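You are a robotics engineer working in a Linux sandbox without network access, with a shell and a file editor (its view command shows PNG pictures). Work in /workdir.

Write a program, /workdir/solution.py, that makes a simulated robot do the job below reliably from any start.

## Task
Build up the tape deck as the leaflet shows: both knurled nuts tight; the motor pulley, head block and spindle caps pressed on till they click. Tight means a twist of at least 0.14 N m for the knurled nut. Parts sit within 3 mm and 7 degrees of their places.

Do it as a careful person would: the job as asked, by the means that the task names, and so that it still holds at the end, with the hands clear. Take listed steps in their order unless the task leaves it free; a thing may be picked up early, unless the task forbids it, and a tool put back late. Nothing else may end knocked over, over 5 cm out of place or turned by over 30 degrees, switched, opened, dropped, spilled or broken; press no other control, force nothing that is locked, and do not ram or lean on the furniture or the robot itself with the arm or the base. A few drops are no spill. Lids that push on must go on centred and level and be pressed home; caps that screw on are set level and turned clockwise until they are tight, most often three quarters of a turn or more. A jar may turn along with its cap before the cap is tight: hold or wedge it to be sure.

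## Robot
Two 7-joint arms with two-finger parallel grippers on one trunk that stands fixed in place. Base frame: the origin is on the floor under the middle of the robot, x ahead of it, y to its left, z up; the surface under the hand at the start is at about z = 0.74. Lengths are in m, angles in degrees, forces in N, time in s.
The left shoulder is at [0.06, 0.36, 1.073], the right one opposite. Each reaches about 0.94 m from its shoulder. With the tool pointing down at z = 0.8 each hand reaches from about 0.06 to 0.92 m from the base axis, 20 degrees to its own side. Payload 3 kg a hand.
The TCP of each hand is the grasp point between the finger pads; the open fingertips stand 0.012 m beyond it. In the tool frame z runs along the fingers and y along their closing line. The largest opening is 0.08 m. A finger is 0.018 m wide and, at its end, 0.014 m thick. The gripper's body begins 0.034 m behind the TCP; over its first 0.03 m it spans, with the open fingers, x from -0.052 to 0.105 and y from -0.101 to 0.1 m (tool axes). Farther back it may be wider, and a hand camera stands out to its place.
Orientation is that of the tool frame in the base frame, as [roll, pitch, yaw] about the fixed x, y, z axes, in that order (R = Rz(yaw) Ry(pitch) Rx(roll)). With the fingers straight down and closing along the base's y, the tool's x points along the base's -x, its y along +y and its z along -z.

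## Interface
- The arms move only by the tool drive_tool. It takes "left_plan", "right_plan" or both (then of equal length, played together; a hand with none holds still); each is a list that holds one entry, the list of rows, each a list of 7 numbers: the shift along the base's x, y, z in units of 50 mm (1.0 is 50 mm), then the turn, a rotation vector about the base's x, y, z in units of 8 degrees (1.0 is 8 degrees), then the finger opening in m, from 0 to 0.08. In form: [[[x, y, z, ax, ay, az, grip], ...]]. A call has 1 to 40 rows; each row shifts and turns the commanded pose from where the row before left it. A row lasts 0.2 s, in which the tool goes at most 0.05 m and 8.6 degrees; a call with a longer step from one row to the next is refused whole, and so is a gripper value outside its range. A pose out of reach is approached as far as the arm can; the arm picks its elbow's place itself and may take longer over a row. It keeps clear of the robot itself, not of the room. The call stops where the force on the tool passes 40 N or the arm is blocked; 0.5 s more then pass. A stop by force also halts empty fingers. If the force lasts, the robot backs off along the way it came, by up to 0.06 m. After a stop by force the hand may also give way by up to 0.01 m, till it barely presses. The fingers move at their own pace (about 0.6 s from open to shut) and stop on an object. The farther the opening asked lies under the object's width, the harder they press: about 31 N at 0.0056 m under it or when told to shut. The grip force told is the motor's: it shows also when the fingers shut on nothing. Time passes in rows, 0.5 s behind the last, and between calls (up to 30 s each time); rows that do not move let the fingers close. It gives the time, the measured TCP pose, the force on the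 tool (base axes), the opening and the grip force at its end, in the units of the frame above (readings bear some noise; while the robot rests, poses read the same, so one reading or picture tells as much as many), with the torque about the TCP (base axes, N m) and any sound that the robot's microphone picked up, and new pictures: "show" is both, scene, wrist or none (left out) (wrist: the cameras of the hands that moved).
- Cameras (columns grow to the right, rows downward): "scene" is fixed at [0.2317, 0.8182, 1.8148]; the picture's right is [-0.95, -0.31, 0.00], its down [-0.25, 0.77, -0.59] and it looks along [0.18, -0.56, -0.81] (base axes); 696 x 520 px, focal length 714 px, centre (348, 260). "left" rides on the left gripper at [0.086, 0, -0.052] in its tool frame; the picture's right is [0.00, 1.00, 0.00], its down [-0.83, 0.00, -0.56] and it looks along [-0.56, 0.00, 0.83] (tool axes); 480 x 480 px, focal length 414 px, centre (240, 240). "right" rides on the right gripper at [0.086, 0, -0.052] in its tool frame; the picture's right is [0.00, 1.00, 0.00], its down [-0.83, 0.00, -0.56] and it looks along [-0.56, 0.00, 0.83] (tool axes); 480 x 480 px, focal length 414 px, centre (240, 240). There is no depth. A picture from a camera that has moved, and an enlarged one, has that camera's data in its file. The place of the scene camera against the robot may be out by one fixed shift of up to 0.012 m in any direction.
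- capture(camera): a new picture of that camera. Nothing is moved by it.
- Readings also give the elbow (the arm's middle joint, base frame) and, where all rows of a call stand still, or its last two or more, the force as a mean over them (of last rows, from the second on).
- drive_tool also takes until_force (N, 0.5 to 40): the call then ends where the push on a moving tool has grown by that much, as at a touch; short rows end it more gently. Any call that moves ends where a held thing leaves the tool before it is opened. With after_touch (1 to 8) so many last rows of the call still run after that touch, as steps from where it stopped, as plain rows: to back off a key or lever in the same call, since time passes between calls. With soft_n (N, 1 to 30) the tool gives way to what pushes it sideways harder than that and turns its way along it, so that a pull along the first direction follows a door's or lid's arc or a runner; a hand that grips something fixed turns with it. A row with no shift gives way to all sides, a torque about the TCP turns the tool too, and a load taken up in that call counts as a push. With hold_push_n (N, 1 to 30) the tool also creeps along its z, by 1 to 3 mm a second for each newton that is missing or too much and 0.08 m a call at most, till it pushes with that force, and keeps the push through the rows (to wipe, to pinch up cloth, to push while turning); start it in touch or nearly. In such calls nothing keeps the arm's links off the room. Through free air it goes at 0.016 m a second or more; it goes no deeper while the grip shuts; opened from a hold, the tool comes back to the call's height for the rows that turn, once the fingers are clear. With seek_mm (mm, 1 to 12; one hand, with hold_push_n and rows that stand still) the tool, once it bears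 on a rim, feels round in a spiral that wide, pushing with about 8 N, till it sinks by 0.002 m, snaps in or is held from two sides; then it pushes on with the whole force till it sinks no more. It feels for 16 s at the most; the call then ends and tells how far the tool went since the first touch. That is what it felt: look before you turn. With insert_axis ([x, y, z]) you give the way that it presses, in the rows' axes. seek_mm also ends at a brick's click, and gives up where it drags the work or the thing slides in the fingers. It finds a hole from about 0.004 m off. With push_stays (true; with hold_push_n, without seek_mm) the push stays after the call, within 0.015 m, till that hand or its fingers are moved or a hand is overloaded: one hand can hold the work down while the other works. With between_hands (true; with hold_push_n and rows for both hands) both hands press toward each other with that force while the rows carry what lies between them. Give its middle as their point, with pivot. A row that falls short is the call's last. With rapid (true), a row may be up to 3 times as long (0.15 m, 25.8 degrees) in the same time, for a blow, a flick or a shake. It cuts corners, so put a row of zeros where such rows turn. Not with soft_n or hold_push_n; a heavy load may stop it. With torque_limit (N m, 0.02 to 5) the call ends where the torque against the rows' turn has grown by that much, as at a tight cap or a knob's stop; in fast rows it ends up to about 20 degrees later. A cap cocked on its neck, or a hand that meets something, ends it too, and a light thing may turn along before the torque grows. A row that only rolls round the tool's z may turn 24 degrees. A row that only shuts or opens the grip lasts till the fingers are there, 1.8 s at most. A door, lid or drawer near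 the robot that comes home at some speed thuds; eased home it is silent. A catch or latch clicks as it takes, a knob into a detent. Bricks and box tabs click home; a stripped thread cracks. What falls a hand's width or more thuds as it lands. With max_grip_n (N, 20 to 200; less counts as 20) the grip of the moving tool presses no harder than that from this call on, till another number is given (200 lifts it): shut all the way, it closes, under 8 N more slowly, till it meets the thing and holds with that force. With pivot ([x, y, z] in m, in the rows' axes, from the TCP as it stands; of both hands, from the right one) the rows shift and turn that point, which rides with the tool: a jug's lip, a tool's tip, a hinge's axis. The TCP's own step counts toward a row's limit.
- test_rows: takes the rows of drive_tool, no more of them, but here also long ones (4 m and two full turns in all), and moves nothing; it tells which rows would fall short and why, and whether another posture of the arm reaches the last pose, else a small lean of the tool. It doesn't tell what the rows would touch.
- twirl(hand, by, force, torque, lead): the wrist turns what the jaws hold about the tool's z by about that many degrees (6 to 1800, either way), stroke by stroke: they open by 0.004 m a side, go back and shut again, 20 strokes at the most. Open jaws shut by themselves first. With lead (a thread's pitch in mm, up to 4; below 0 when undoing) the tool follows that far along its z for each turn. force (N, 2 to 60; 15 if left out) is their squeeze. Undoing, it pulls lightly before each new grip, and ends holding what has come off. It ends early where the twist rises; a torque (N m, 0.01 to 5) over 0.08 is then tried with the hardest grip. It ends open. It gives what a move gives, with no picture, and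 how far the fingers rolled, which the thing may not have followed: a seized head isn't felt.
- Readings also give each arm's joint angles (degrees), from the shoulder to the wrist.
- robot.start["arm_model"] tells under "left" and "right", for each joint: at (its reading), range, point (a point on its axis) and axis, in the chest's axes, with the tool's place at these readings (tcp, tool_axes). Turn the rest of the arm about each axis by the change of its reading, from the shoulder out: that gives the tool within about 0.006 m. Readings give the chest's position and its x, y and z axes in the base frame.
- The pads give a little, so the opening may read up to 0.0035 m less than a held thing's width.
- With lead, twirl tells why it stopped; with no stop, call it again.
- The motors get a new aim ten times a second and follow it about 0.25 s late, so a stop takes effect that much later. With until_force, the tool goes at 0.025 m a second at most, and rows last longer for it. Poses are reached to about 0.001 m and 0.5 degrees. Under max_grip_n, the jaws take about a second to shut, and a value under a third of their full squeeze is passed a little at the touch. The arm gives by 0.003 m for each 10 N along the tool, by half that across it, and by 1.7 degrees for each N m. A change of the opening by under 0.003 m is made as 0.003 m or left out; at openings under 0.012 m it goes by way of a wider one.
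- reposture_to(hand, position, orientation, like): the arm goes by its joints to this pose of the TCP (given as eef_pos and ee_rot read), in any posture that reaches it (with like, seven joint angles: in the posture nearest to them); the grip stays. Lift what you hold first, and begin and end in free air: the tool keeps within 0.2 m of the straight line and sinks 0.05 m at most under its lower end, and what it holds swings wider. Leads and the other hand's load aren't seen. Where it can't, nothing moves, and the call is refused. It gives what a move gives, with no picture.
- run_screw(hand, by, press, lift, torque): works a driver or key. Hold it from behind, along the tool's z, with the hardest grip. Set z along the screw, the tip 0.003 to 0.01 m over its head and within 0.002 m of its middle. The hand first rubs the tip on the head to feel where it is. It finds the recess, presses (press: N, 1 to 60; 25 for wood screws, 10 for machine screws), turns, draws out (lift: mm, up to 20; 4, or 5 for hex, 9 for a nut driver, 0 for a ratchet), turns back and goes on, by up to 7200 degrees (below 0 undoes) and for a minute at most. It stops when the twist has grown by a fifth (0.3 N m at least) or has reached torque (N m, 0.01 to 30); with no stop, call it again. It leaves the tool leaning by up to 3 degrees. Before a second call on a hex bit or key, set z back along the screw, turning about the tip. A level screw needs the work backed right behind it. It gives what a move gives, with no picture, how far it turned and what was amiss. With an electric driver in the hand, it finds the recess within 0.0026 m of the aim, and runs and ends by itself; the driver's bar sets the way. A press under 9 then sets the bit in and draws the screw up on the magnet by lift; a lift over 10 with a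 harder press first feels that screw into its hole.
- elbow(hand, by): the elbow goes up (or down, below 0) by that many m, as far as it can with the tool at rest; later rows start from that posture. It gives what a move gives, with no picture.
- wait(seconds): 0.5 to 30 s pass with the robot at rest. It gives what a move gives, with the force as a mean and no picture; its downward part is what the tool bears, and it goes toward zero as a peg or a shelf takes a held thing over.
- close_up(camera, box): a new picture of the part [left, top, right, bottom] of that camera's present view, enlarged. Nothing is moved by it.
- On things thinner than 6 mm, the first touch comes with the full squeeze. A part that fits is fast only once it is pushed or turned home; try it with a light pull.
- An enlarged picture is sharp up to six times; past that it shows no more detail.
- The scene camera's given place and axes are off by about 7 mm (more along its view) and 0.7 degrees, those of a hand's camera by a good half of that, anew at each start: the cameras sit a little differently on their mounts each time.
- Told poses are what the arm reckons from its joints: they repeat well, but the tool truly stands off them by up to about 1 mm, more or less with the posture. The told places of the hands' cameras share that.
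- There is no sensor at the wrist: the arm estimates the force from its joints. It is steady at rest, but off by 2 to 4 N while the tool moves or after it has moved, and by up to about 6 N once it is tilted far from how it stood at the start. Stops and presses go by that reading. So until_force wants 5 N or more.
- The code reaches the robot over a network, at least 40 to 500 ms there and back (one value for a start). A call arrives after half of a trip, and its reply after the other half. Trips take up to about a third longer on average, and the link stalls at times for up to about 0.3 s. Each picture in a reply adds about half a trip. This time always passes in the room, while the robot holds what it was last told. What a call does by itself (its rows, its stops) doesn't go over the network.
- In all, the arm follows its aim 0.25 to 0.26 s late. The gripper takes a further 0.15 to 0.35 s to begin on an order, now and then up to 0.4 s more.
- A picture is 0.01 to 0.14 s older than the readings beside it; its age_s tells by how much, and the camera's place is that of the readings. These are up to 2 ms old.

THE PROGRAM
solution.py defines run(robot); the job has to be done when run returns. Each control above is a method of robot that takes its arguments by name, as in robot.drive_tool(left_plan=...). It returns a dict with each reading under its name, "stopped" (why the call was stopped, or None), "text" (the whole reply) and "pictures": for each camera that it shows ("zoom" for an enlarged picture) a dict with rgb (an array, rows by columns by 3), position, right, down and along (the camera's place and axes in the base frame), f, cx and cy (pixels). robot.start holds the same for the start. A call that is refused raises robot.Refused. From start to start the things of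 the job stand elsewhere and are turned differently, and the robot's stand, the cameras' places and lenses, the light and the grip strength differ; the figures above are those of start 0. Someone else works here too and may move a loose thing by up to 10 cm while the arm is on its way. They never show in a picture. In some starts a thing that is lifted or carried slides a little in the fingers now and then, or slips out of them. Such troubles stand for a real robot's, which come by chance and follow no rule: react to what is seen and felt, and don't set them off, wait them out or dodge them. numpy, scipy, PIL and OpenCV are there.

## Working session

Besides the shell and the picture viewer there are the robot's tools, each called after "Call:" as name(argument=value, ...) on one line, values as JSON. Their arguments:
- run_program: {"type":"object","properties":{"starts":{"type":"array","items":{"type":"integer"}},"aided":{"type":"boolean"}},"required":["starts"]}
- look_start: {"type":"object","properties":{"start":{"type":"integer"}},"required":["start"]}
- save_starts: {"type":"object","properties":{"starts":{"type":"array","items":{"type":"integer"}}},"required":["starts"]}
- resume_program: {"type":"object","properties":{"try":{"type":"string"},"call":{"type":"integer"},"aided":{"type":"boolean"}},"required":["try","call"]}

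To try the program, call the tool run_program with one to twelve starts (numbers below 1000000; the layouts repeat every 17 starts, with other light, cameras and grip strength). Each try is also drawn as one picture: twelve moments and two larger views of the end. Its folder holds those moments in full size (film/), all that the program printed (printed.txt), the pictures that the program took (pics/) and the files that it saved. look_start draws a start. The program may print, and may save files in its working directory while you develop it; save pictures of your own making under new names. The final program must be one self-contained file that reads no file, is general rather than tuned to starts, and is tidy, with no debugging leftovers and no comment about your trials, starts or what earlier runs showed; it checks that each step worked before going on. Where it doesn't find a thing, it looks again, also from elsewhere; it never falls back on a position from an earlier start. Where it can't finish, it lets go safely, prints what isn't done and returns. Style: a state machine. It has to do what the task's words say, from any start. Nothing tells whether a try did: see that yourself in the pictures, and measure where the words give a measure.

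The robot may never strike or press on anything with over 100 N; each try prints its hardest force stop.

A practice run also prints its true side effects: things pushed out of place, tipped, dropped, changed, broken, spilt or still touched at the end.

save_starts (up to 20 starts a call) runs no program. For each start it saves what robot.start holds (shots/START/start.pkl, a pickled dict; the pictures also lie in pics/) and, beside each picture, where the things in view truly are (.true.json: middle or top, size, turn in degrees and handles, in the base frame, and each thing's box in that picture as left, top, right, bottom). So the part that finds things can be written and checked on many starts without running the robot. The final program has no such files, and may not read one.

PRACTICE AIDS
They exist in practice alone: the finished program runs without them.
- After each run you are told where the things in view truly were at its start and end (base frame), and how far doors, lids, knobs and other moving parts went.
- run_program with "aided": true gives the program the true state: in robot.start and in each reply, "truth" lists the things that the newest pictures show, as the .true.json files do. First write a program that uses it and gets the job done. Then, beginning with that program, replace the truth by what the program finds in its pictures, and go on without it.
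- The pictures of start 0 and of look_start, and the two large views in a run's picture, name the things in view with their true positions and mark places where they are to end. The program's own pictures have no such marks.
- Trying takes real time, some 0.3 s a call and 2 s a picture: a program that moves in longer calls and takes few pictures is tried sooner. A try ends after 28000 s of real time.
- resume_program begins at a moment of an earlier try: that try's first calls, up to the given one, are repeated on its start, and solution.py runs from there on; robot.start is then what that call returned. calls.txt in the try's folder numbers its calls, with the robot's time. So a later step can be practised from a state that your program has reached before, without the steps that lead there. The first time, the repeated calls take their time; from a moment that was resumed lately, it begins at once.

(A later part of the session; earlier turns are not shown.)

```bash
cd /workdir && cat src/j_job.py
```

```text
# ---------------------------------------------------------------- the job

PATIENCE = 14           # setbacks for one seat
HOVER = 40 * MM
SLID = np.r_[np.array([0.4, 1, 3]) * MM, np.array([1, 0.1, 1]) * DEG]     # how a held part may have moved
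SWUNG = np.r_[np.array([3, 1, 3]) * MM, np.array([1, 10, 1]) * DEG]
ON_PINS = np.r_[np.array([0.3, 0.3, 3]) * MM, np.array([2, 2, 1]) * DEG]   # how a fitted part may sit
TOLERANCE = 3 * MM      # how far above its seat a part may end
IN_PLACE = 2.4 * MM     # a part that stands higher than this is first pushed further
PUSHES, TWIRLS = 3, 8   # the most goes at one part
SURVEY_HEIGHT = TABLE + 0.43
SURVEY_LANES = {"left": (0.38, 0.14), "right": (-0.33, -0.10)}
SURVEY_SWINGS = np.array([0, 60, -60]) * DEG


class State(Enum):
    SURVEY = auto()
    CHOOSE = auto()
    INSPECT = auto()
    PICK = auto()
    SET_DOWN = auto()
    FIT = auto()
    PRESS = auto()
    RELEASE = auto()
    CHECK = auto()
    PUSH = auto()
    TIGHTEN = auto()
    REVIEW = auto()
    RECOVER = auto()
    LEAVE = auto()
    END = auto()


def camera_at(place, yaw, lean):
    """The tool pose that brings the camera to a place."""
    rotation = tool_rotation(yaw, lean)
    return frame(rotation, place - rotation @ CAMERA[:3, 3])


def survey_poses(hand, swing):
    outer, inner = SURVEY_LANES[hand]
    return [camera_at(np.array([x, y, SURVEY_HEIGHT]), swing, lean * DEG)
            for x, y, lean in ((0.4, outer, 34), (0.56, outer, 17), (0.56, inner, 17), (0.4, inner, 34))]


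class Job:
    """The state machine. Each state is the method of its name, which returns the next state."""

    def __init__(self, robot):
        self.robot, self.bench = robot, Bench()
        self.arms = [Arm(robot, hand) for hand in HANDS]
        self.todo = list(SEATS)
        self.stale, self.calibrated, self.reviewed = True, False, False
        self.searches = 0       # surveys since a part was last taken
        self.doubts = []
        self.begin_seat()

    def begin_seat(self):
        self.part = None        # the loose part that is meant for the seat
        self.grasp = None       # how the fingers hold it
        self.placing = None     # the hold that brings it onto the seat, once it is on its way down
        self.target = None      # the seat's pose, as the hand over it sees it
        self.proud = 0.0        # how far above the seat the part was last seen
        self.fastened = False
        self.twists = 0         # grips in which the nut's twist rose
        self.failed, self.setbacks, self.moves, self.tries = [], 0, 0, 0
        for arm in self.arms:
            arm.dead_ends, arm.clicked = [], False

    @property
    def seat(self):
        return self.todo[0]

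    def run(self, state=State.SURVEY):
        while state is not State.END:
            note("%s t=%.0f" % (state.name, max(arm.reply["time"] for arm in self.arms)), self.todo and self.seat.kind.name, self.arm.hand, np.array(self.arm.read("joint angles"), int))  #D
            checkpoint(self, state)  #D
            try:
                state = getattr(self, state.name.lower())()
            except (Setback, self.robot.Refused) as trouble:
                print(f"{state.name.lower()}: {trouble}")
                note("TROUBLE", trouble)  #D
                self.setbacks += 1
                self.stale |= isinstance(trouble, Surprise)
                state = State.RECOVER if self.setbacks <= PATIENCE else State.LEAVE

    # Helpers

    def use(self, arm):
        """Gets the other arm out of the way of this one."""
        for other in self.arms:
            if other is not arm:
                other.park(self.bench.space())
        self.arm = arm
        return arm

    def planner(self):
        return Planner(self.bench, self.arms, self.part, self.seat, self.failed)

    def views_from(self, arm, tools):
        """Sharp views from those of the poses that the arm gets to."""
        self.use(arm)
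        arm.grip, space, views = OPEN, self.bench.space(), []
        for tool in tools:
            if np.isfinite(arm.joints.strain(tool, space)) and arm.try_travel(tool, space):
                views.append(arm.look_sharply())
        return views

    def around_deck(self, arm, distance):
        """Tool poses from which the camera sees the whole deck from several sides."""
        middle = apply(self.bench.deck, DECK_TOP * MM * Z)
        rotations = [tool_rotation(arm.heading(middle) + swing * DEG) for swing in (-65, 0, 65)]
        return [frame(rotation, middle - rotation @ apply(CAMERA, distance * Z)) for rotation in rotations]

    def carry(self, goal, space):
        self.arm.travel(goal, space, apply(self.grasp.held, self.part.kind.points[::3]))

    def weigh_up(self):
        """Measures how the part sits in the fingers, in which it may have slid or swung. Tells if that worked."""
        kind, held, down = self.part.kind, self.grasp.held, -self.arm.aim[2, :3]
        view = self.arm.look_at(apply(self.arm.aim @ held, kind.middle), kind.radius + 12 * MM).taken_from(frame())
        sightings = [(locate(kind, shifted(held, slide * MM * down), [view], (), freedom),
                      0.04 * ((slide > 0) + (freedom is SWUNG)))
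                     for slide in (0, 7, 14) for freedom in (SLID, SWUNG)]
        seen, _ = max(sightings, key=lambda pair: pair[0].support - pair[1])
        note("  held", seen.support, seen.colour, twist_between(held, seen.pose)[:3] * 1e3, twist_between(held, seen.pose)[3:] / DEG, "at", seen.pose[:3, 3] * 1e3)  #D
        show("held", view, kind.shape, seen.pose)  #D
        if seen.sure:
            self.grasp = replace(self.grasp, held=seen.pose)
        return seen.sure

    def sight_seat(self, blockers=()):
        """Finds the deck and with it the seat anew, free of the errors of the arm's posture."""
        view = self.arm.look()
        deck = self.bench.deck_in(view, blockers)
        self.target = deck @ frame(None, self.seat.place)
        return deck

    def confirm(self, felt, goes, doubt):
        """Takes the part as fastened once that was felt or, noting the doubt, after so many goes at it."""
        self.fastened = felt or self.tries >= goes
        if self.fastened and not felt:
            self.doubts.append(f"the {self.seat.kind.name} goes no further, but {doubt}")

    def let_go(self, opening, rise):
        self.arm.set_fingers(opening)
        self.grasp = None
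        self.arm.lift(self.arm.aim[2, 3] + rise)

    # States

    def survey(self):
        """Looks over the whole bench with both hands, each time from another side."""
        swing = SURVEY_SWINGS[self.searches % len(SURVEY_SWINGS)]
        self.searches += 1
        views = [view for arm in self.arms for view in self.views_from(arm, survey_poses(arm.hand, swing))]
        self.bench.find_deck(views)
        for arm in self.arms[::-1][:1 if self.calibrated else 2]:
            views += self.views_from(arm, self.around_deck(arm, 0.36))
        self.bench.calibrate(views, [] if self.calibrated else [arm.mount for arm in self.arms])
        self.calibrated = True
        self.bench.take_stock(views, [seat.kind for seat in self.todo])
        note("  stock", [(p.kind.name, p.middle, int(p.tilt / DEG), int(p.worth * 1e3), p.spare) for p in self.bench.loose])  #D
        self.stale = False
        return State.CHOOSE

    def choose(self):
        if not self.todo:
            return State.REVIEW
        place = self.bench.seat_pose(self.seat)[:3, 3]
        self.part = min((part for part in self.bench.loose if part.kind is self.seat.kind),
                        key=lambda part: (part.spare, part.spare or np.linalg.norm(part.middle - place)),
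                        default=None)
        if self.part is None:
            raise Surprise(f"no {self.seat.kind.name} is in sight")
        return State.INSPECT

    def inspect(self):
        """Looks at the part from close by, from more sides till it is plain how it lies."""
        part, planner = self.part, self.planner()
        arm = self.use(min(self.arms, key=lambda arm: arm.distance(part.middle)))
        arm.grip, views, seen = OPEN, [], None
        for tool in planner.lookouts(arm, part.middle, 4):
            if arm.try_travel(tool, self.bench.space()):
                views.append(arm.look_at(part.middle, part.kind.radius + 30 * MM))
            if len(views) > 1:
                seen, plain = self.bench.look_closer(part, views)
                if plain:
                    break
        if seen is None or seen.kind is not part.kind:
            self.bench.blanks.append(part)
            raise Surprise(f"the {part.kind.name} is not where it was seen")
        part.pose, part.spare = self.bench.steadied(seen, views), False
        return State.PICK

    def pick(self):
        part, planner = self.part, self.planner()
        grasp = planner.pick()
        note("  grasp", grasp.arm.hand, "lean", np.arcsin(grasp.tool[2, 0]) / DEG, "yaw", split_rotation(grasp.tool[:3, :3])[1] / DEG, "w", grasp.width, grasp.opening, "held", grasp.held[:3, 3] * 1e3, "v", grasp.value)  #D
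        arm = self.use(grasp.arm)
        arm.grip = grasp.opening
        self.failed.append(grasp.tool)
        arm.travel(shifted(grasp.tool, HOVER * Z), self.bench.space())
        view = arm.look_at(part.middle, part.kind.radius + 15 * MM)
        blockers = self.bench.blockers(without=part)
        seen = locate(part.kind, part.pose, [view], blockers, level_freedom(2, 0.5, 2))
        note("  hover", seen.support, seen.colour, (seen.middle - part.middle) * 1e3)  #D
        show("hover", view, part.kind.shape, seen.pose)  #D
        if not seen.sure:
            raise Setback(f"the {part.kind.name} has moved")
        if self.bench.is_on(seen, self.seat):
            self.placing = grasp
            return State.CHECK
        tool = seen.pose @ invert(part.pose) @ grasp.tool
        arm.go(shifted(tool, HOVER * Z))
        if arm.feel_down(tool[2, 3], 4 * MM) > 2.5 * MM:
            raise Setback(f"the fingers met something beside the {part.kind.name}")
        views = [view, arm.look_at(seen.middle, part.kind.radius + 10 * MM)]
        closer = locate(part.kind, seen.pose, views, blockers, level_freedom(2, 2, 2))
        note("  bottom", closer.support, closer.colour, (closer.middle - seen.middle) * 1e3)  #D
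        show("bottom", views[1], part.kind.shape, closer.pose)  #D
        missed = (apply(invert(arm.aim), closer.middle) - apply(grasp.held, part.kind.middle)) * (1, 0, 1)
        arm.grasp(grasp.width, grasp.play)
        self.grasp = replace(grasp, held=shifted(grasp.held, missed))
        arm.lift(arm.aim[2, 3] + HOVER)
        self.failed.pop()
        self.searches = 0
        return State.FIT

    def set_down(self):
        """Puts the part down where and how it can be taken better."""
        planner, arm, kind = self.planner(), self.arm, self.part.kind
        hold = planner.rest(self.grasp) or replace(self.grasp, tool=shifted(self.grasp.tool, MM * Z))
        note("  rest", "lean", np.arcsin(hold.tool[2, 0]) / DEG, "yaw", split_rotation(hold.tool[:3, :3])[1] / DEG, hold.tool[:3, 3], "tilt", tilt_of(hold.tool @ hold.held) / DEG)  #D
        self.failed.append(hold.tool)
        self.carry(shifted(hold.tool, 20 * MM * Z), planner.space)
        arm.settle(shifted(hold.tool, 20 * MM * Z), 1.5 * MM)
        if (arm.feel_down(hold.tool[2, 3] - 0.5 * MM) > 7 * MM and self.weigh_up()
                and kind.bottom(arm.aim @ self.grasp.held) > kind.bottom(hold.tool @ hold.held) + 7 * MM):
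            raise Surprise("something lies where the part was to be set down")
        self.failed.pop()
        self.part.pose = arm.aim @ self.grasp.held
        self.let_go(hold.opening, HOVER)
        self.moves += 1
        if self.moves > 4:
            raise Setback(f"the {kind.name} is hard to stand up")
        return State.SURVEY if self.stale else State.INSPECT

    def fit(self):
        """Brings the part over its seat and lowers it onto its pins, feeling for them if it catches."""
        planner, arm, seat = self.planner(), self.arm, self.seat
        hold = planner.fit(self.grasp)
        if hold is None:
            return State.SET_DOWN
        self.failed.append(hold.tool)
        self.carry(shifted(hold.tool, (seat.rise + 30 * MM) * Z), planner.space)
        if not self.weigh_up() or angle_between(self.grasp.held[:3, 2], -Z) > ASKEW:
            return State.SET_DOWN
        self.sight_seat([(seat.kind.shape, arm.aim @ self.grasp.held)])
        seated = self.target @ invert(self.bench.seat_pose(seat)) @ hold.tool @ hold.held
        arm.settle(shifted(seated @ invert(self.grasp.held), (seat.rise + 3 * MM) * Z), 0.65 * MM)
        self.placing, arm.clicked = hold, False
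        for attempt in range(4):
            home = (seated @ invert(self.grasp.held))[2, 3]
            proud = arm.feel_down(home - 1.5 * MM) - 1.5 * MM
            note("  proud", proud * 1e3, "xy", (arm.measured - seated @ invert(self.grasp.held))[:2, 3] * 1e3)  #D
            if proud < seat.rest + IN_PLACE:
                self.failed.pop()
                return State.PRESS if seat.clicks else State.RELEASE
            if attempt % 2:
                self.weigh_up()
            else:
                arm.drive([arm.aim] * 2, hold_push_n=6, seek_mm=3)
        raise Setback(f"the {seat.kind.name} does not go onto its seat")

    def press(self):
        self.arm.press()
        return State.RELEASE

    def release(self):
        self.let_go(self.placing.opening, HOVER + 10 * MM)
        return State.CHECK

    def check(self):
        """Sees whether the part is on its seat, and how far down."""
        arm, seat = self.arm, self.seat
        deck = self.sight_seat([(seat.kind.shape, shifted(self.bench.seat_pose(seat), seat.rest / 2 * Z))])
        view = arm.look_at(apply(self.target, seat.kind.middle), seat.kind.radius + 12 * MM)
        seen = max((locate(seat.kind, shifted(self.target, height * Z), [view], [(self.bench.assembly, deck)], ON_PINS)
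                    for height in {0.0, seat.rest / 2, seat.rest}), key=lambda sighting: sighting.support)
        self.proud = seen.pose[2, 3] - self.target[2, 3]
        note("  check", seen.support, seen.colour, twist_between(self.target, seen.pose)[:3] * 1e3, tilt_of(seen.pose) / DEG)  #D
        show("check", view, seat.kind.shape, seen.pose)  #D
        if not seen.sure:
            self.placing, self.fastened, self.twists, arm.clicked = None, False, 0, False
            raise Surprise(f"the {seat.kind.name} is not on its seat")
        self.fastened |= seat.clicks and arm.clicked
        down = self.proud < (IN_PLACE if self.tries < 2 else TOLERANCE)
        if not down:
            self.twists = 0
        if not down or (seat.clicks or seat.screws) and not self.fastened:
            return State.TIGHTEN if seat.screws else State.PUSH
        if self.part in self.bench.loose:
            self.bench.loose.remove(self.part)
        self.todo.pop(0)
        self.bench.build_up([seat for seat in SEATS if seat not in self.todo])
        self.begin_seat()
        return State.SURVEY if self.stale and self.todo else State.CHOOSE

    def over_seat(self, height):
        """The upright tool pose, turned as the hand is now, with the TCP so far above the part's top."""
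        yaw = split_rotation(self.arm.aim[:3, :3])[1]
        return frame(tool_rotation(yaw), self.target[:3, 3] + (self.proud + self.seat.kind.height + height) * Z)

    def push(self):
        """Presses a part that is not yet home with the shut fingertips."""
        self.tries += 1
        if self.tries > PUSHES:
            return State.LEAVE
        arm, tool = self.arm, self.over_seat(12 * MM)
        arm.clicked = False
        arm.set_fingers(0.0)
        arm.settle(shifted(tool, 5 * MM * Z), MM)
        arm.feel_down(tool[2, 3], MM)
        arm.press()
        self.confirm(arm.clicked or self.fastened or not self.seat.clicks, PUSHES, "no click was heard")
        arm.lift(tool[2, 3] + HOVER)
        arm.set_fingers(self.placing.opening)
        return State.CHECK

    def tighten(self):
        """Takes the nut anew and turns it on. It is tight once its twist has risen in two such grips."""
        self.tries += 1
        if self.tries > TWIRLS:
            return State.LEAVE
        arm, tool, opening = self.arm, self.over_seat(3 * MM), 2 * NUT.radius + 12 * MM
        arm.set_fingers(opening)
        arm.settle(shifted(tool, 13 * MM * Z), 0.65 * MM)
        if arm.feel_down(tool[2, 3]) > 2.5 * MM:
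            raise Setback("the fingers do not get round the nut")
        self.twists += arm.twirl(360 * (max(self.proud, 0) / NUT_PITCH + 1.5))
        self.confirm(self.twists > 1, TWIRLS, "it was not felt to be tight")
        if self.fastened:
            arm.wring(2 * NUT.radius)
        self.let_go(opening, HOVER + 10 * MM)
        return State.CHECK

    def review(self):
        """Looks over the finished deck; what is not on its seat is to be done again."""
        views = self.views_from(self.arm, self.around_deck(self.arm, 0.3))
        self.todo = self.bench.empty_seats(views)
        if not self.todo or self.reviewed:
            return State.LEAVE
        self.reviewed = True
        self.bench.build_up([seat for seat in SEATS if seat not in self.todo])
        return State.SURVEY

    def recover(self):
        """Gets the hand clear and goes on from what is known."""
        arm = self.arm
        if not arm.loaded:
            self.grasp = None
            arm.set_fingers(min(max(arm.grip, arm.opening + 6 * MM), OPEN))
        if self.placing is not None and not arm.loaded:
            arm.lift(self.placing.tool[2, 3] + HOVER + 10 * MM)
            return State.CHECK
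        self.placing = None
        arm.lift(TRAVEL_HEIGHTS[0])
        if arm.loaded:
            return State.SET_DOWN if self.stale or self.setbacks % 3 == 0 else State.FIT
        return State.SURVEY if self.stale or self.part is None else State.INSPECT

    def leave(self):
        """Lets go of whatever is held, takes the hands away and tells what is not done."""
        steps = [self.set_down] * self.arm.loaded + [
            partial(arm.park, self.bench.space()) for arm in self.arms]
        for step in steps:
            try:
                step()
            except (Setback, self.robot.Refused) as trouble:
                print(f"leave: {trouble}")
        if self.todo:
            print("Not done:", ", ".join(seat.kind.name for seat in self.todo))
        if self.doubts:
            print("In doubt:", "; ".join(self.doubts))
        if not self.todo and not self.doubts:
            print("The tape deck is built up.")
        return State.END


def run(robot):
    Job(robot).run()
```

```bash
cd /workdir && cat src/f_space.py src/g_arm.py
```

```text
# ---------------------------------------------------------------- room for the hand

TIP_ROOM, BODY_ROOM = 1.3 * MM, 4 * MM


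def face_points(low, high, step):
    """Points all over the faces of a box, given in mm."""
    axes = [np.linspace(a, b, int(np.ceil((b - a) / step)) + 1) for a, b in zip(low, high)]
    points = np.stack(np.meshgrid(*axes), -1).reshape(-1, 3)
    return points[((points == low) | (points == high)).any(1)] * MM


@lru_cache(64)
def finger_points(opening):
    """Points on both fingers, which taper toward their tips, in the tool frame."""
    points = face_points((-9, 0, -33), (9, 14.5, 12), 3)
    points[:, 0] *= np.interp(points[:, 2], (-20 * MM, 0), (1.2, 1))
    points[:, 1] *= np.interp(points[:, 2], (-20 * MM, 12 * MM), (1.83, 1))
    return np.vstack([apply(pose, points) for pose in finger_poses(frame(), opening)])


BODY_POINTS = np.vstack([
    face_points((-21, -102, -100), (21, 102, -34), 9), face_points((-52, -16, -84), (-30, 16, -49), 9),
    face_points((66, -16, -78), (106, 16, -39), 9),
    [(45 * MM * np.cos(angle), 45 * MM * np.sin(angle), z * MM)
     for angle in spread(0, 2 * np.pi, 0.2) for z in (-107, -120, -135, -150)]])


class Space:
    """Level by level, how far the nearest thing is. All things are taken to reach down to the table,
    so a pose that is free can be reached from straight above."""

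    def __init__(self, things, table, grid):
        self.grid = grid
        self.heights = np.full(grid.size, table, np.float32)
        hulls = [apply(pose, corners) for shape, pose in things for corners in shape.hulls]
        for corners in sorted(hulls, key=lambda corners: corners[:, 2].max()):
            cells = np.rint(16 * (corners[:, :2] - grid.low) / grid.cell).astype(np.int32)[:, ::-1]
            top = table + np.rint((corners[:, 2].max() - table) / MM) * MM
            cv2.fillConvexPoly(self.heights, cv2.convexHull(cells.copy()), max(top, table), shift=4)
        self.levels = np.unique(self.heights)
        self.gaps = np.full((len(self.levels) + 1, *grid.size), 255, np.uint8)
        for gaps, level in zip(self.gaps, self.levels):
            cells = cv2.distanceTransform((self.heights < level).astype(np.uint8), cv2.DIST_L2, 5)
            gaps[:] = np.minimum(4 * cells, 255)

    def cells(self, points):
        cells = self.grid.index(points).clip(0, np.array(self.grid.size) - 1)
        return cells[..., 0], cells[..., 1]

    def height(self, points):
        return self.heights[self.cells(points)]

    def gap(self, points):
        """The level distance from each point to the nearest thing that reaches its height."""
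        return self.gaps[np.searchsorted(self.levels, points[..., 2]), *self.cells(points)] * (self.grid.cell / 4)

    def room(self, tools, points, below):
        """For each tool pose, the least gap around its points, which also keep that far above things."""
        tools = np.asarray(tools)
        return np.concatenate([
            self.gap(points @ some[:, :3, :3].transpose(0, 2, 1) + some[:, None, :3, 3] - below * Z).min(1)
            for some in np.array_split(tools, len(tools) // 200 + 1)])

    def body_room(self, tools):
        return self.room(tools, BODY_POINTS, BODY_ROOM) - BODY_ROOM

    def finger_room(self, tools, opening):
        return self.room(tools, finger_points(opening), TIP_ROOM)

    def best_openings(self, tools, width, gaps):
        """For each tool pose about a part: the best opening, and how far the hand may then stray."""
        tools = np.asarray(tools)
        leeway = np.minimum(self.body_room(tools), self.finger_room(tools, width) * 2)
        free = leeway > 0
        choices = np.zeros((len(gaps), len(tools)))
        for choice, gap in zip(choices, gaps if free.any() else ()):
            choice[free] = np.minimum(self.finger_room(tools[free], width + 2 * gap), gap)
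        return width + 2 * np.array(gaps)[choices.argmax(0)], np.minimum(leeway, choices.max(0))
# ---------------------------------------------------------------- the arms

DOWN = np.diag([-1.0, 1.0, -1.0])
OPEN = 0.08
TRAVEL_PACE, NEAR_PACE, TOUCH_PACE = 40 * MM, 15 * MM, 1.8 * MM    # for each row
TOUCH_FORCE = 7
NUT_TWIST = 0.18        # N m, with a margin over what is asked
NUT_SQUEEZE = 35        # N; the nut slips in the fingers at about 0.009 N m for each N
TRAVEL_HEIGHTS = TABLE + np.array([0.13, 0.17, 0.22, 0.29, 0.37])


class Setback(Exception):
    """A step did not work out as planned."""


class Surprise(Setback):
    """Something is not where it was thought to be."""


class NoWay(Setback):
    """The arm cannot get to a pose."""


def tool_rotation(yaw, lean=0.0):
    """Fingers down, turned by yaw; a positive lean lifts the camera."""
    return turn(yaw * Z) @ turn(lean * Y) @ DOWN


def split_rotation(rotation):
    """A tool rotation as a level rotation vector that tips it, and its yaw before that."""
    tip = turn_between(-Z, rotation[:, 2])
    return turn_vector(tip), yaw_of(tip.T @ rotation @ DOWN)


def raised(pose, height):
    return shifted(pose, max(height - pose[2, 3], 0) * Z)


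def leg(start, end, pace, extra_turns=0):
    """Poses, one a row, on the straight way from start to end, easing in and out."""
    (tip0, yaw0), (tip1, yaw1) = split_rotation(start[:3, :3]), split_rotation(end[:3, :3])
    swing = wrap(yaw1 - yaw0) + 2 * np.pi * extra_turns
    shift = end[:3, 3] - start[:3, 3]
    angle = np.hypot(swing, np.linalg.norm(tip1 - tip0))
    count = int(np.ceil(max(np.linalg.norm(shift) / pace, angle / (7 * DEG)) - 1e-6))
    steps = np.ones(count) if count < 3 else np.r_[0.5, np.ones(count - 1), 0.5]
    return [frame(turn(tip0 + s * (tip1 - tip0)) @ tool_rotation(yaw0 + s * swing),
                  start[:3, 3] + s * shift) for s in np.cumsum(steps) / max(steps.sum(), 1)]


class Kinematics:
    """An arm's joints, from the model that the robot gives."""

    def __init__(self, model, chest):
        self.zero = np.radians(model["at"])
        self.low, self.high = np.radians(model["range"]).T + np.outer((1, -1), (6, 5, 6, 1, 6, 6, 8)) * DEG
        self.low[3] = 34 * DEG      # the arm is nearly stretched
        self.axes, self.points = unit(model["axis"]), np.array(model["point"]) + chest
        self.skews = np.array([np.cross(np.eye(3), axis) for axis in self.axes])
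        self.tool = frame(Rotation.from_matrix(np.array(model["tool_axes"]).T).as_matrix(),
                          np.array(model["tcp"]) + chest)
        self.shoulder = self.points[0]
        self._postures = {}

    def forward(self, angles):
        """The tool's pose, and the axis and a point of every joint."""
        change = (angles - self.zero)[:, None, None]
        turns = np.eye(3) + np.sin(change) * self.skews + (1 - np.cos(change)) * self.skews @ self.skews
        rotation, place = np.eye(3), np.zeros(3)
        axes, points = np.zeros((7, 3)), np.zeros((7, 3))
        for i in range(7):
            axes[i], points[i] = rotation @ self.axes[i], rotation @ self.points[i] + place
            rotation = rotation @ turns[i]
            place = points[i] - rotation @ self.points[i]
        return frame(rotation, place) @ self.tool, axes, points

    def solve(self, goal, angles, rounds=25):
        """Joint angles near the given ones for this pose, within their ranges, or None."""
        for attempt in range(rounds):
            pose, axes, points = self.forward(angles)
            miss = np.r_[goal[:3, 3] - pose[:3, 3],
                         0.2 * cv2.Rodrigues(goal[:3, :3] @ pose[:3, :3].T)[0].ravel()]
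            if attempt and np.linalg.norm(miss) < 1.5 * MM:
                return angles if ((angles > self.low) & (angles < self.high)).all() else None
            jacobian = np.r_[np.cross(axes, pose[:3, 3] - points).T, 0.2 * axes.T]
            inverse = jacobian.T @ np.linalg.inv(jacobian @ jacobian.T + 2e-4 * np.eye(6))
            rest = np.zeros(7)
            rest[2] = -0.2 * angles[2] * (attempt < rounds // 3)
            step = inverse @ (miss - jacobian @ rest) + rest
            angles = angles + step * min(1, 0.5 / max(np.abs(step).max(), 1e-9))
        return None

    def posture(self, goal):
        """Joint angles for about this pose with the elbow up, or None."""
        key = (*np.rint(goal[:3, 3] / (8 * MM)), *np.rint(goal[:3, :3].ravel() * 20))
        if key not in self._postures:
            offset, home = goal[:3, 3] - self.shoulder, self.tool[:3, 3] - self.shoulder
            swing = wrap(np.arctan2(offset[1], offset[0]) - np.arctan2(home[1], home[0]))
            roll = split_rotation(goal[:3, :3])[1] - split_rotation(self.tool[:3, :3])[1] - swing
            middle = (self.low[6] + self.high[6]) / 2
            angles = self.zero.copy()
            angles[0] += swing * self.axes[0, 2]
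            angles[6] = middle + wrap(angles[6] + roll * self.axes[6, 2] - middle)
            near_enough = np.linalg.norm(offset - 0.1 * goal[:3, 2]) < 0.86
            self._postures[key] = self.solve(goal, angles) if near_enough else None
        return self._postures[key]

    def follow(self, poses, angles):
        """Joint angles along these poses, or None where the arm would fall short."""
        trail = []
        for pose in poses:
            angles = self.solve(pose, angles, rounds=9)
            if angles is None:
                return None
            trail.append(angles)
        return trail

    def clear(self, angles, space):
        """Whether the wrist and the forearm keep off the things and off the other arm's foot."""
        points = self.forward(angles)[2]
        middles = np.array([points[6], points[5], 0.75 * points[5] + 0.25 * points[3]])
        to_foot = np.linalg.norm(middles[:, :2] - self.shoulder[:2] * (1, -1), axis=1)
        return space.gap(middles - 55 * MM * Z).min() > 55 * MM and to_foot.min() > 0.22

    def strain(self, tool, space):
        """0 where the arm gets down to this pose easily, 1 and more near its limits, else infinite."""
        postures = [self.posture(pose) for pose in (tool, raised(tool, TRAVEL_HEIGHTS[0] + 0.03))]
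        if any(angles is None for angles in postures) or not self.clear(postures[0], space):
            return np.inf
        spare = np.minimum(postures - self.low, self.high - postures).min(0)
        return float((np.maximum(1 - spare / (25 * DEG), 0) ** 2).sum())


class Arm:
    """One arm with its hand camera. aim is the pose that it was last told to hold."""

    def __init__(self, robot, hand):
        self.robot, self.hand, self.reply = robot, hand, robot.start
        self.joints = Kinematics(robot.start["arm_model"][hand], np.array(robot.start["chest position"]))
        self.side = 1 if hand == "left" else -1
        self.mount = Mount()
        self.lens = View(robot.start["pictures"][hand], self.mount, OPEN)
        self.bias = np.zeros(3)     # what the readings miss of the tool's place, in about this posture
        self.aim, self.grip = self.measured, OPEN
        self.loaded = self.clicked = False
        self.dead_ends = []     # poses to which no way was found

    def read(self, name):
        return self.reply[f"{self.hand}_{name}"]

    @property
    def measured(self):
        return frame(Rotation.from_euler("xyz", self.read("ee_rot"), degrees=True).as_matrix(),
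                     self.read("eef_pos") + self.bias)

    @property
    def angles(self):
        return np.radians(self.read("joint angles"))

    @property
    def opening(self):
        return self.read("grip_width")

    def distance(self, place):
        return np.linalg.norm((place - self.joints.shoulder)[:2])

    def heading(self, place):
        x, y, _ = place - self.joints.shoulder
        return np.arctan2(y, x)

    # Moving

    def plan(self, poses):
        twists = (twist_between(start, end) for start, end in zip([self.aim, *poses], poses))
        return {f"{self.hand}_plan": [[[*map(float, np.r_[twist[:3] / 0.05, twist[3:] / (8 * DEG)]),
                                        float(self.grip)] for twist in twists]]}

    def take_in(self, reply):
        self.reply = reply
        self.clicked |= any(word in str(reply.get("heard")) for word in ("snap", "click"))
        if reply["stopped"] or reply.get("heard"): note("  reply", self.hand, str(reply["stopped"])[:150], reply.get("heard"), self.measured[:3, 3] * 1e3, self.opening)  #D
        if self.loaded and (self.opening < 2.5 * MM or "left the tool" in str(reply["stopped"])):
            self.loaded, self.aim = False, self.measured
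            raise Surprise("the part has slipped out of the fingers")
        return reply["stopped"]

    def drive(self, poses, **options):
        """Plays one row for each pose. Tells why the robot stopped early, if it did."""
        for first in range(0, len(poses), 40):
            rows = poses[first:first + 40]
            stopped = self.take_in(self.robot.drive_tool(**self.plan(rows), **options))
            self.aim = self.measured if stopped or "hold_push_n" in options else rows[-1]
            if stopped:
                return stopped
        return None

    def move(self, poses):
        stopped = self.drive(poses)
        miss = twist_between(self.aim, self.measured)
        if stopped or np.linalg.norm(miss[:3]) > 8 * MM or np.linalg.norm(miss[3:]) > 4 * DEG:
            self.aim = self.measured
            raise Surprise(f"the {self.hand} arm did not get through: {stopped or 'out of reach'}")

    def go(self, goal, pace=NEAR_PACE):
        self.move(leg(self.aim, goal, pace))

    def lift(self, height):
        """Straight up, the first bit slowly."""
        free = shifted(self.aim, np.clip(height - self.aim[2, 3], 0, 20 * MM) * Z)
        self.move(leg(self.aim, free, 6 * MM) + leg(free, raised(free, height), 30 * MM))

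    def feel_down(self, height, pace=TOUCH_PACE):
        """Straight down to that height or to a touch, the last bit slowly. Tells how far above it ended."""
        start = self.aim
        end = shifted(start, (height - start[2, 3]) * Z)
        near = raised(end, min(height + 3 * MM, start[2, 3]))
        if self.drive(leg(start, near, pace) + leg(near, end, MM), until_force=TOUCH_FORCE):
            self.aim = shifted(start, (self.measured[2, 3] - start[2, 3]) * Z)
        return self.measured[2, 3] - height

    def settle(self, goal, tolerance):
        """To a near pose, correcting what the arm misses it by."""
        for _ in range(3):
            self.go(goal)
            self.look()
            miss = twist_between(self.aim, goal)
            note("  settle", miss[:3] * 1e3, miss[3:] / DEG)  #D
            if np.linalg.norm(miss[:2]) < tolerance and np.linalg.norm(miss[3:]) < tolerance / MM * DEG:
                return

    def set_fingers(self, opening):
        self.grip, self.loaded = opening, False
        self.drive([self.aim])

    def grasp(self, width, play=0.0, squeeze=200):
        self.grip = 0.0
        self.drive([self.aim], max_grip_n=squeeze)
        note("  grasped", self.opening, self.read("grasp_force"))  #D
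        if not -3 * MM - play < self.opening - width < 1.5 * MM:
            self.set_fingers(min(max(self.opening, width) + 8 * MM, OPEN))
            raise Setback("the fingers did not shut on the part as meant")
        self.loaded = True

    def press(self):
        """Pushes along the fingers, ever harder, till it clicks, and eases off."""
        for force in (16, 23, 30):
            if not self.clicked:
                self.drive([self.aim] * 6, hold_push_n=force)
                note("  press", force, self.read("ft_force"), self.measured[2, 3])  #D
        if not self.clicked:
            self.drive([shifted(self.aim, -2 * MM * Z)] * 3)
        self.drive([self.aim] * 4, hold_push_n=2)
        note("  eased", self.read("ft_force"), self.measured[2, 3])  #D

    def twirl(self, angle):
        """Turns the nut between the fingers on by up to that many degrees. Tells whether its twist rose."""
        reply = self.robot.twirl(hand=self.hand, by=min(angle, 1800), force=NUT_SQUEEZE, torque=NUT_TWIST,
                                 lead=NUT_PITCH / MM)
        stopped, self.aim = self.take_in(reply), self.measured
        note("  twirl", angle, reply.get("fingers rolled"), reply.get("strokes"), self.aim[:3, 3] * 1e3, np.rint(self.angles / DEG))  #D
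        if stopped and "twist" not in stopped:
            raise Setback(f"the nut does not turn: {stopped}")
        return bool(stopped)

    def wring(self, width):
        """Turns the nut on till it slips in the fingers, whose squeeze thus sets the twist."""
        self.go(nudged(self.aim, np.r_[0, 0, 0, 25 * DEG * Z]))
        self.grasp(width, squeeze=NUT_SQUEEZE)
        self.loaded = False
        self.drive([nudged(self.aim, np.r_[0, 0, 0, -angle * DEG * Z]) for angle in range(2, 51, 2)],
                   torque_limit=2.5 * NUT_TWIST)
        note("  wrung", self.read("grasp_force"), self.read("ft_torque"))  #D

    def keeps_off(self, tools, space, load):
        """Whether the hand and its load pass over the things in all these poses."""
        lowered = [shifted(tool, -14 * MM * Z) for tool in tools]
        tips = np.vstack([finger_points(self.opening)[::4], load])
        return min(space.body_room(lowered).min(), space.room(lowered, tips, 0).min()) > 8 * MM

    def ways_to(self, goal, space, load):
        """Ways to a pose that keep off the things, the low and short ones first: up and across, then down."""
        near = np.linalg.norm((goal - self.aim)[:2, 3]) < 40 * MM
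        halfway = (self.heading(self.aim[:3, 3]) + self.heading(goal[:3, 3])) / 2
        for detour, height in product((False, True), [0] * int(near) + list(TRAVEL_HEIGHTS)):
            start, end = raised(self.aim, height), raised(goal, height)
            via = frame(tool_rotation(halfway), self.joints.shoulder + 0.5 * turn(halfway * Z) @ X)
            via[2, 3] = max(start[2, 3], end[2, 3])
            for turns in product((0, 1, -1), repeat=1 + detour):
                corners = [start, via, end] if detour else [start, end]
                across = [pose for a, b, extra in zip(corners, corners[1:], turns)
                          for pose in leg(a, b, TRAVEL_PACE, extra)]
                if self.keeps_off([start, *across], space, load):
                    yield leg(self.aim, start, 25 * MM) + across, leg(end, goal, 25 * MM)

    def travel(self, goal, space, load=np.zeros((0, 3))):
        """Moves to a pose above the things. load holds points of what is carried, in the tool frame."""
        for foreseen in (True, False):
            for over, down in islice(self.ways_to(goal, space, load), None if foreseen else 8):
                trail = self.joints.follow(over + down, self.angles)
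                if foreseen if trail is None else not all(self.joints.clear(a, space) for a in trail[::2]):
                    continue
                if self.can_play(over + down):
                    self.move(over)
                    self.straighten(space, load)
                    return self.move(down)
        self.dead_ends.append(goal)
        raise NoWay(f"the {self.hand} arm finds no way")

    def straighten(self, space, load):
        """Brings the elbow back up, from where it has wandered to the side and the arm is less true."""
        upright = self.joints.posture(self.aim)
        if upright is None or np.abs(upright - self.angles)[:5].max() < 20 * DEG:
            return
        swept = [self.joints.forward(angles)[0] for angles in np.linspace(self.angles, upright, 20)]
        note("  straighten", np.rint(self.angles / DEG), np.rint(upright / DEG), "sweep", np.ptp([s[:3, 3] for s in swept], axis=0) * 1e3, self.keeps_off(swept, space, load))  #D
        if self.aim[2, 3] > TRAVEL_HEIGHTS[0] - MM and self.keeps_off(swept, space, load):
            with suppress(self.robot.Refused):
                t0 = self.reply["time"]  #D
                stopped = self.take_in(self.robot.reposture_to(
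                    hand=self.hand, position=list(self.read("eef_pos")), orientation=list(self.read("ee_rot")),
                    like=np.degrees(upright).tolist()))
                note("  straightened", self.reply["time"] - t0, np.rint(self.angles / DEG), twist_between(self.aim, self.measured) * 1e3)  #D
                self.aim = self.measured
                if stopped:
                    raise Surprise(f"the {self.hand} arm did not get through: {stopped}")

    def try_travel(self, goal, space):
        try:
            self.travel(goal, space)
        except NoWay:
            return False
        return True

    def park(self, space):
        home = frame(DOWN, (0.38, self.side * 0.58, TABLE + 0.4))
        if np.linalg.norm(home[:3, 3] - self.aim[:3, 3]) > 30 * MM:
            self.travel(home, space)

    def can_play(self, way):
        rows = way[::-1][::len(way) // 40 + 1][::-1]
        try:
            return not rows or not self.robot.test_rows(**self.plan(rows)).get(f"{self.hand} hand would fall short")
        except self.robot.Refused:
            return False

    # Looking

    def view(self, picture):
        """The camera's pose tells the tool's more truly than the readings do."""
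        view = View(picture, self.mount, self.opening)
        self.aim, self.bias = view.tool, view.tool[:3, 3] - self.read("eef_pos")
        return view

    def close_up(self, box):
        return self.robot.close_up(camera=self.hand, box=[int(v) for v in box])["pictures"]["zoom"]

    def look(self):
        return self.view(self.robot.capture(camera=self.hand)["pictures"][self.hand])

    def look_at(self, place, radius):
        """An enlarged picture of what is within that radius of a place."""
        pixel, depth = self.lens.taken_from(self.aim).project(place)
        size = self.lens.rgb.shape[0]
        half = int(np.clip(radius * self.lens.f / depth, size / 12, size / 2))
        middle = np.clip(np.rint(pixel), half, size - half)
        return self.view(self.close_up((*(middle - half), *(middle + half))))

    def look_sharply(self):
        """The whole view at twice the sharpness, put together from four enlarged pictures."""
        whole = self.robot.capture(camera=self.hand)["pictures"][self.hand]
        size = whole["rgb"].shape[0]
        half, rgb = size // 2, np.zeros((2 * size, 2 * size, 3), np.uint8)
        for left, top in product((0, half), repeat=2):
            tile = cv2.resize(self.close_up((left, top, left + half, top + half))["rgb"], (size, size))
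            rgb[2 * top:2 * top + size, 2 * left:2 * left + size] = match_tones(
                tile, whole["rgb"][top:top + half, left:left + half])
        return self.view({**whole, "rgb": rgb, **{key: 2 * whole[key] for key in ("f", "cx", "cy")}})


def match_tones(tile, reference):
    """The tile with the exposure of the reference picture."""
    ours, theirs = (cv2.resize(image, (60, 60), interpolation=cv2.INTER_AREA).astype(float)
                    for image in (tile, reference))
    usable = (np.maximum(ours, theirs) < 235) & (ours > 20)
    gain = np.median(theirs[usable] / ours[usable]) if usable.sum() > 50 else 1.0
    return np.clip(tile * gain, 0, 255).astype(np.uint8)
```

```bash
cd /workdir && cat u26.py; echo ------; cat u27.py; echo ------; cat u24.py; echo -----; cat t24.py; echo ----; cat ed.py; cat pl.sh; ls runs | tail -8
```

```text
from u20 import *
import sys,time,copy as cp
S.note=lambda *a:None
def load(r):
    job=types.SimpleNamespace(arms=[types.SimpleNamespace(mount=S.Mount()) for _ in range(2)])
    views=sviews(r,0,125,job)
    n=8
    while n<len(views) and views[n].tool[2,3]<1.05: n+=1
    return views[:n],[a.mount for a in job.arms]
R0=(10,7,5,3,2,1.5,1,1,0.7)
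def joint(b,views,mounts,reaches=R0,deck=None):
    return S.refine(b.assembly,b.deck if deck is None else deck,views,np.array(reaches)*MM,S.level_freedom(10,0.4,2),slack=0.7*MM,mounts=mounts)
def v_old(b,views,mounts): return joint(b,views,mounts)
def v_wide(b,views,mounts): return joint(b,views,mounts,(22,18,14,10,10,7,5,3,2,1.5,1,1,0.7))
def v_own(b,views,mounts):
    for m in mounts:
        own=[v for v in views if v.mount is m]; res=[]
        for x,y in S.product((0,-9,9),repeat=2):
            m.error=S.frame(None,(x*MM,y*MM,0))
            f=joint(b,own,[m],(14,10,7,5,3,2,1)); res.append((f.support,m.error,f.pose))
            if f.support>0.65: break
        _,m.error,deck=max(res,key=lambda r:r[0])
    return joint(b,views,mounts,(5,3,2,1.5,1,1,0.7),deck)
if __name__=='__main__':
    rng=np.random.default_rng(int(sys.argv[1]))
    for r in sys.argv[2:]:
        views,mounts=load(r); told=[v.told for v in views]
        for k in range(4):
            P={id(m):S.nudged(S.frame(),rng.normal(size=6)*np.r_[4*MM,4*MM,4*MM,0.4*DEG,0.4*DEG,0.4*DEG]*(k>0)) for m in mounts}
            for v,t in zip(views,told): v.told=t@P[id(v.mount)]
            for m in mounts: m.error=S.frame()
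            b=S.Bench(); out=[]
            try: b.find_deck(views[:8])
            except S.Setback: print(r,k,'no deck'); continue
            for f in (v_old,v_wide,v_own):
                for m in mounts: m.error=S.frame()
                t=time.time(); fit=f(b,views,mounts); out.append('%.2f (%.0fs)'%(fit.support,time.time()-t))
            print(r,k,out,[np.round(S.twist_between(S.frame(),m.error)*1e3).astype(int).tolist() for m in mounts],flush=True)
------
from u26 import *
rng=np.random.default_rng(int(sys.argv[1]))
for r in sys.argv[2:]:
    views,mounts=load(r); told=[v.told for v in views]
    b=S.Bench(); b.find_deck(views[:8]); ref=v_wide(b,views,mounts).pose
    for k in range(4):
        P={id(m):S.nudged(S.frame(),rng.normal(size=6)*np.r_[4*MM,4*MM,4*MM,0.4*DEG,0.4*DEG,0.4*DEG]*(k>0)) for m in mounts}
        for v,t in zip(views,told): v.told=t@P[id(v.mount)]
        for m in mounts: m.error=S.frame()
        poses=[S.shifted(p,-S.DECK_TOP*MM*Z) for p in S.find_rectangles(views[:8],S.BENCH_AREA,S.TABLE+S.DECK_TOP*MM,(125.6,83.5),8)]
        good=lambda p: np.linalg.norm((p-ref)[:2,3])<0.025 and abs(S.wrap(S.yaw_of(p)-S.yaw_of(ref)))<0.2
        out=[r,k,'rank',[i//2 for i,p in enumerate(poses) if good(p)]]
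        for reaches,slack in (((10,7,4,2,1),4),((20,14,10,7,4,2,1),6)):
            fits=[S.refine(S.DECK,p,views[:8],np.array(reaches)*MM,S.level_freedom(10,2,2),slack=slack*MM) for p in poses]
            g=max((f for f in fits if good(f.pose)),key=lambda f:f.evidence,default=None); w=max((f for f in fits if not good(f.pose)),key=lambda f:f.evidence)
            out.append('| good %s wrong %.2f/%.2f'%('%.2f/%.2f'%(g.support,g.evidence) if g else None,w.support,w.evidence))
        print(*out,flush=True)
------
from u20 import *
import sys,time
r=sys.argv[1]
job=types.SimpleNamespace(arms=[types.SimpleNamespace(mount=S.Mount()) for _ in range(2)])
views=sviews(r,0,125,job); print(len(views),[ (v.tool[:3,3].round(2).tolist()) for v in views])
b=S.Bench(); b.find_deck(views[:8]); print('deck',b.deck[:3,3],np.degrees(S.yaw_of(b.deck))); b.calibrate(views,[a.mount for a in job.arms]); print('deck',b.deck[:3,3],np.degrees(S.yaw_of(b.deck)))
b.take_stock(views,[s.kind for s in S.SEATS])
print([(p[:3,3].round(3),round(np.degrees(S.yaw_of(p)))) for _,p in b.boards])
for p in b.loose: print(p.kind.name,p.middle.round(3).tolist(),int(p.tilt/DEG),int(p.worth*1e3),'%.2f %.2f'%(p.support,p.colour),p.spare)
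pickle.dump(None,open('/tmp/x.pkl','wb'))
mont([overlay(v,[(b.assembly,b.deck),*b.boards,*((p.kind.shape,p.pose) for p in b.loose)]) for v in views],'/tmp/m_%s.png'%r[-3:],4,480)
-----
from dev import *
labels=pickle.load(open('data/labels.pkl','rb'))
def att_err(k,A,B):
    if not k.round: return np.linalg.norm(turn_vector(A[:3,:3].T@B[:3,:3]))/DEG
    a=angle_between(A[:3,2],B[:3,2])/DEG
    return min(a,180-a) if k.reversible else a
for L in map(int,sys.argv[1:]):
    V,truth,M=load_survey(f'data/L{L}.pkl'); B=Bench(); t0=time.time()
    B.find_deck([v for v in V if v.tag=='survey']); B.deck[2,3]=0.7407; B.calibrate(V,list(M.values())); t1=time.time()
    B.take_stock(V,[s.kind for s in SEATS]); txt=[]; used=[]
    for o in labels[L]:
        k=KIND[o['name']]; c=np.array(o['truth']['centre']) if k is not PLATE else o['pose'][:3,3]; s=min(B.loose,key=lambda s:np.linalg.norm(s.middle-c)); d=np.linalg.norm(s.middle-c)
        used.append(s); e=att_err(k,s.pose,o['pose'])
        txt.append('%s:%d'%(k.name[:3],s.worth*1e3)+'S'*int(s.spare)+('' if s.kind is k and d<0.005 and e<15 else '(!%s d%d a%d)'%(s.kind.name[:3],d*1e3,e)))
    print(L,' '.join(txt),'|',' '.join('%s:%d'%(s.kind.name[:3],s.worth*1e3)+'S'*int(s.spare) for s in B.loose if s not in used),'t %.0f %.0f'%(t1-t0,time.time()-t1),flush=True)
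    pickle.dump(dict(deck=B.deck,leaflet=B.leaflet,boards=[p for _,p in B.boards],loose=[(s.kind.name,s.pose,s.spare) for s in B.loose]),open(f'data/bench{L}.pkl','wb'))
----
def sub(p,a,b,n=1):
    p='/workdir/src/'+[f for f in __import__('os').listdir('/workdir/src') if f.startswith(p)][0]
    s=open(p).read(); assert s.count(a)>=1,(p,a); assert n!=1 or s.count(a)==1,(p,a,s.count(a)); open(p,'w').write(s.replace(a,b))
def between(p,a,b,new):
    p='/workdir/src/'+[f for f in __import__('os').listdir('/workdir/src') if f.startswith(p)][0]
    s=open(p).read(); assert s.count(a)==1,(a,s.count(a)); i=s.index(a); j=s.index(b,i+1) if b else len(s); open(p,'w').write(s[:i]+new+s[j:])
export OMP_NUM_THREADS=1; python t26.py 0 1 2 3 4 5 6 7 8 > v/p1.txt 2>&1 & python t26.py 9 10 11 12 13 14 15 16 > v/p2.txt 2>&1; wait; cat v/p1.txt v/p2.txt | sed -E 's/[a-z]{3} [LR]\/7\/5(,|) //g'
036_start133
036_start134
036_start135
036_start136
036_start137
036_start138
036_start139
037_start131
```

```bash
cd /workdir && sed -n 1,140p src/e_search.py
```

```text
# ---------------------------------------------------------------- searching pictures

DIRECTIONS = 12
ROUGH_FREEDOM = np.r_[np.full(3, 4 * MM), np.full(3, 12 * DEG)]


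class Grid:
    """Square cells over a piece of a level plane."""

    def __init__(self, low, high, cell):
        self.low, self.cell = np.array(low[:2], float), cell
        self.size = tuple(np.round((np.array(high[:2]) - self.low) / cell).astype(int) + 1)

    def index(self, points):
        return np.rint((np.asarray(points)[..., :2] - self.low) / self.cell).astype(int)

    def place(self, index):
        return self.low + np.asarray(index) * self.cell

    def points(self, height):
        x, y = (low + self.cell * np.arange(count) for low, count in zip(self.low, self.size))
        return np.stack(np.broadcast_arrays(x[:, None], y[None, :], height), -1)


def laid_flat(view, grid, height, blockers=()):
    """The view's logarithm laid on a level plane, and which cells it shows."""
    pixels, depth = view.project(grid.points(height))
    blur = 0.5 * grid.cell * view.f / float(np.median(depth))
    return (np.log(sample(view.level(blur), pixels) + BLACK_LEVEL),
            (sample(view.mask(blockers, height), pixels) > 250) & view.inside(pixels, 1))


def edge_maps(flat, contrast, tolerance):
    """For each direction, how clear an edge across it lies within tolerance cells of each cell."""
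    dx, dy = (cv2.Sobel(flat, cv2.CV_32F, k, 1 - k, scale=0.25) for k in (0, 1))
    xx, xy, yy = (dx * dx).sum(2), (dx * dy).sum(2), (dy * dy).sum(2)
    power = xx + yy
    cosine, sine = (xx - yy) / (power + 1e-9), 2 * xy / (power + 1e-9)
    strength = power / (power + contrast ** 2)
    maps = []
    for angle in np.arange(DIRECTIONS) * 2 * np.pi / DIRECTIONS:
        agreement = np.maximum(cosine * np.cos(angle) + sine * np.sin(angle), 0).astype(np.float32)
        maps.append(cv2.dilate(strength * agreement ** 3, np.ones((2 * tolerance + 1,) * 2)))
    return np.array(maps)


def direction_of(tangents):
    """The number of the edge map for each of these level tangents."""
    across = np.arctan2(tangents[..., 0], -tangents[..., 1])
    return np.rint(across / np.pi * DIRECTIONS).astype(int) % DIRECTIONS


def peaks(values, count, apart):
    """The cells of the highest local peaks."""
    values = values.astype(np.float32)
    cells = np.argwhere(values >= cv2.dilate(values, np.ones((2 * apart + 1,) * 2)))
    return [tuple(cell) for cell in cells[np.argsort(-values[tuple(cells.T)])[:count]]]


def find_figures(views, area, height, strokes, yaws, count):
    """The likeliest poses of a level figure of strokes, (start, end, weight), at that height."""
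    points, tangents, weights = (np.array(column) for column in zip(*(
        (start + s * (end - start), end - start, weight) for start, end, weight in strokes
        for s in spread(0, 1, 15 * MM / np.linalg.norm(end - start)))))
    size = np.linalg.norm(points, axis=1).max()
    grid = Grid(area[0] - size, area[1] + size, 3 * MM)
    maps = np.zeros((DIRECTIONS, *grid.size), np.float32)
    for view in views:
        flat, shown = laid_flat(view, grid, height)
        maps = np.maximum(maps, edge_maps(flat, 0.15, 1) * shown)
    maps -= maps.mean(0)
    border = int(size / grid.cell)
    rows, columns = np.array(grid.size) - 2 * border - 2
    best, best_yaw = np.full((rows, columns), -np.inf), np.zeros((rows, columns))
    for yaw in yaws:
        rotation = turn(yaw * Z)
        cells = np.rint((points @ rotation.T)[:, :2] / grid.cell).astype(int) + border + 1
        score = sum(weight * maps[k, i:i + rows, j:j + columns] for weight, k, (i, j)
                    in zip(weights.astype(np.float32), direction_of(tangents @ rotation.T), cells))
        best_yaw[score > best] = yaw
        best = np.maximum(best, score)
    return [frame(turn(best_yaw[cell] * Z), (*grid.place(np.add(cell, border + 1)), height))
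            for cell in peaks(best, count, 8)]


def find_rectangles(views, area, top, half_sides, count):
    """The likeliest poses of a thing with a rectangular top; each also turned half round."""
    corners = np.array([(1, 1, 0), (-1, 1, 0), (-1, -1, 0), (1, -1, 0)]) * (*half_sides, 0) * MM
    strokes = [(start, end, 1) for start, end in zip(corners, np.roll(corners, 1, 0))]
    return [pose @ frame(turn(yaw * Z)) for pose in find_figures(
        views, area, top, strokes, np.arange(-90, 90, 1.5) * DEG, count) for yaw in (0, np.pi)]


def colour_fit(rgb, ranges):
    """How well these picture values lie within the ranges of a colour, from 0 to 1."""
    red, green, blue = np.moveaxis(np.log(rgb + 12), -1, 0)
    values = np.stack([red - green, green - blue, rgb.mean(-1)], -1)
    outside = np.maximum(np.maximum(ranges[..., 0] - values, values - ranges[..., 1]), 0)
    return np.exp(-0.5 * ((outside / (0.06, 0.08, 22)) ** 2).sum(-1))


def colour_share(shape, poses, views, blockers):
    """How much of a shape's skin has its colours in these views, each with its own pose."""
    fits = []
    for pose, view in zip(poses, views):
        points, colours = shape.surface(apply(invert(pose), view.eye))
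        points = apply(pose, points)
        pixels = view.project(points)[0]
        shown = view.inside(pixels) & view.open_to(points, blockers)
        if shown.any():
            ranges = np.array([COLOURS[colour] for colour in colours[shown]])
            fits.extend(colour_fit(sample(view.level(1), pixels[None, shown])[0], ranges))
    return float(np.mean(fits)) if fits else 0.0


def coloured_lumps(views, grid, heights, colour, blockers, count):
    """The largest clouds of points in space that nearly all views show in this colour."""
    votes = []
    for height in heights:
        flats = [laid_flat(view, grid, height, blockers) for view in views]
        votes.append(sum(colour_fit(np.exp(flat) - BLACK_LEVEL, np.array(COLOURS[colour])) * shown
                         for flat, shown in flats) / (sum(shown for _, shown in flats) + 0.3))
    labels, _ = ndimage.label(np.array(votes) > 0.8)
    points, sizes = np.array([grid.points(height) for height in heights]), np.bincount(labels.ravel())[1:]
    return [points[labels == i + 1] for i in np.argsort(-sizes)[:count] if sizes[i] > 100]


def busy_spots(views, grid, height, blockers, count):
    """Places on a level plane where edges of several directions meet."""
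    total, seen = np.zeros(grid.size, np.float32), np.zeros(grid.size, np.float32)
    for view in views:
        flat, shown = laid_flat(view, grid, height, blockers)
        shown = cv2.erode(shown.astype(np.uint8), np.ones((5, 5)))
        dx, dy = (cv2.Sobel(flat, cv2.CV_32F, k, 1 - k, scale=0.25) for k in (0, 1))
        xx, xy, yy = (dx * dx).sum(2), (dx * dy).sum(2), (dy * dy).sum(2)
        xx, xy, yy = (cv2.GaussianBlur(shown * part / (xx + yy + 0.2 ** 2), (0, 0), 6 * MM / grid.cell)
                      for part in (xx, xy, yy))
        total += shown * (xx + yy - np.hypot(xx - yy, 2 * xy))
        seen += shown
    busy = cv2.GaussianBlur(total / np.maximum(seen, 1), (0, 0), 2)
```

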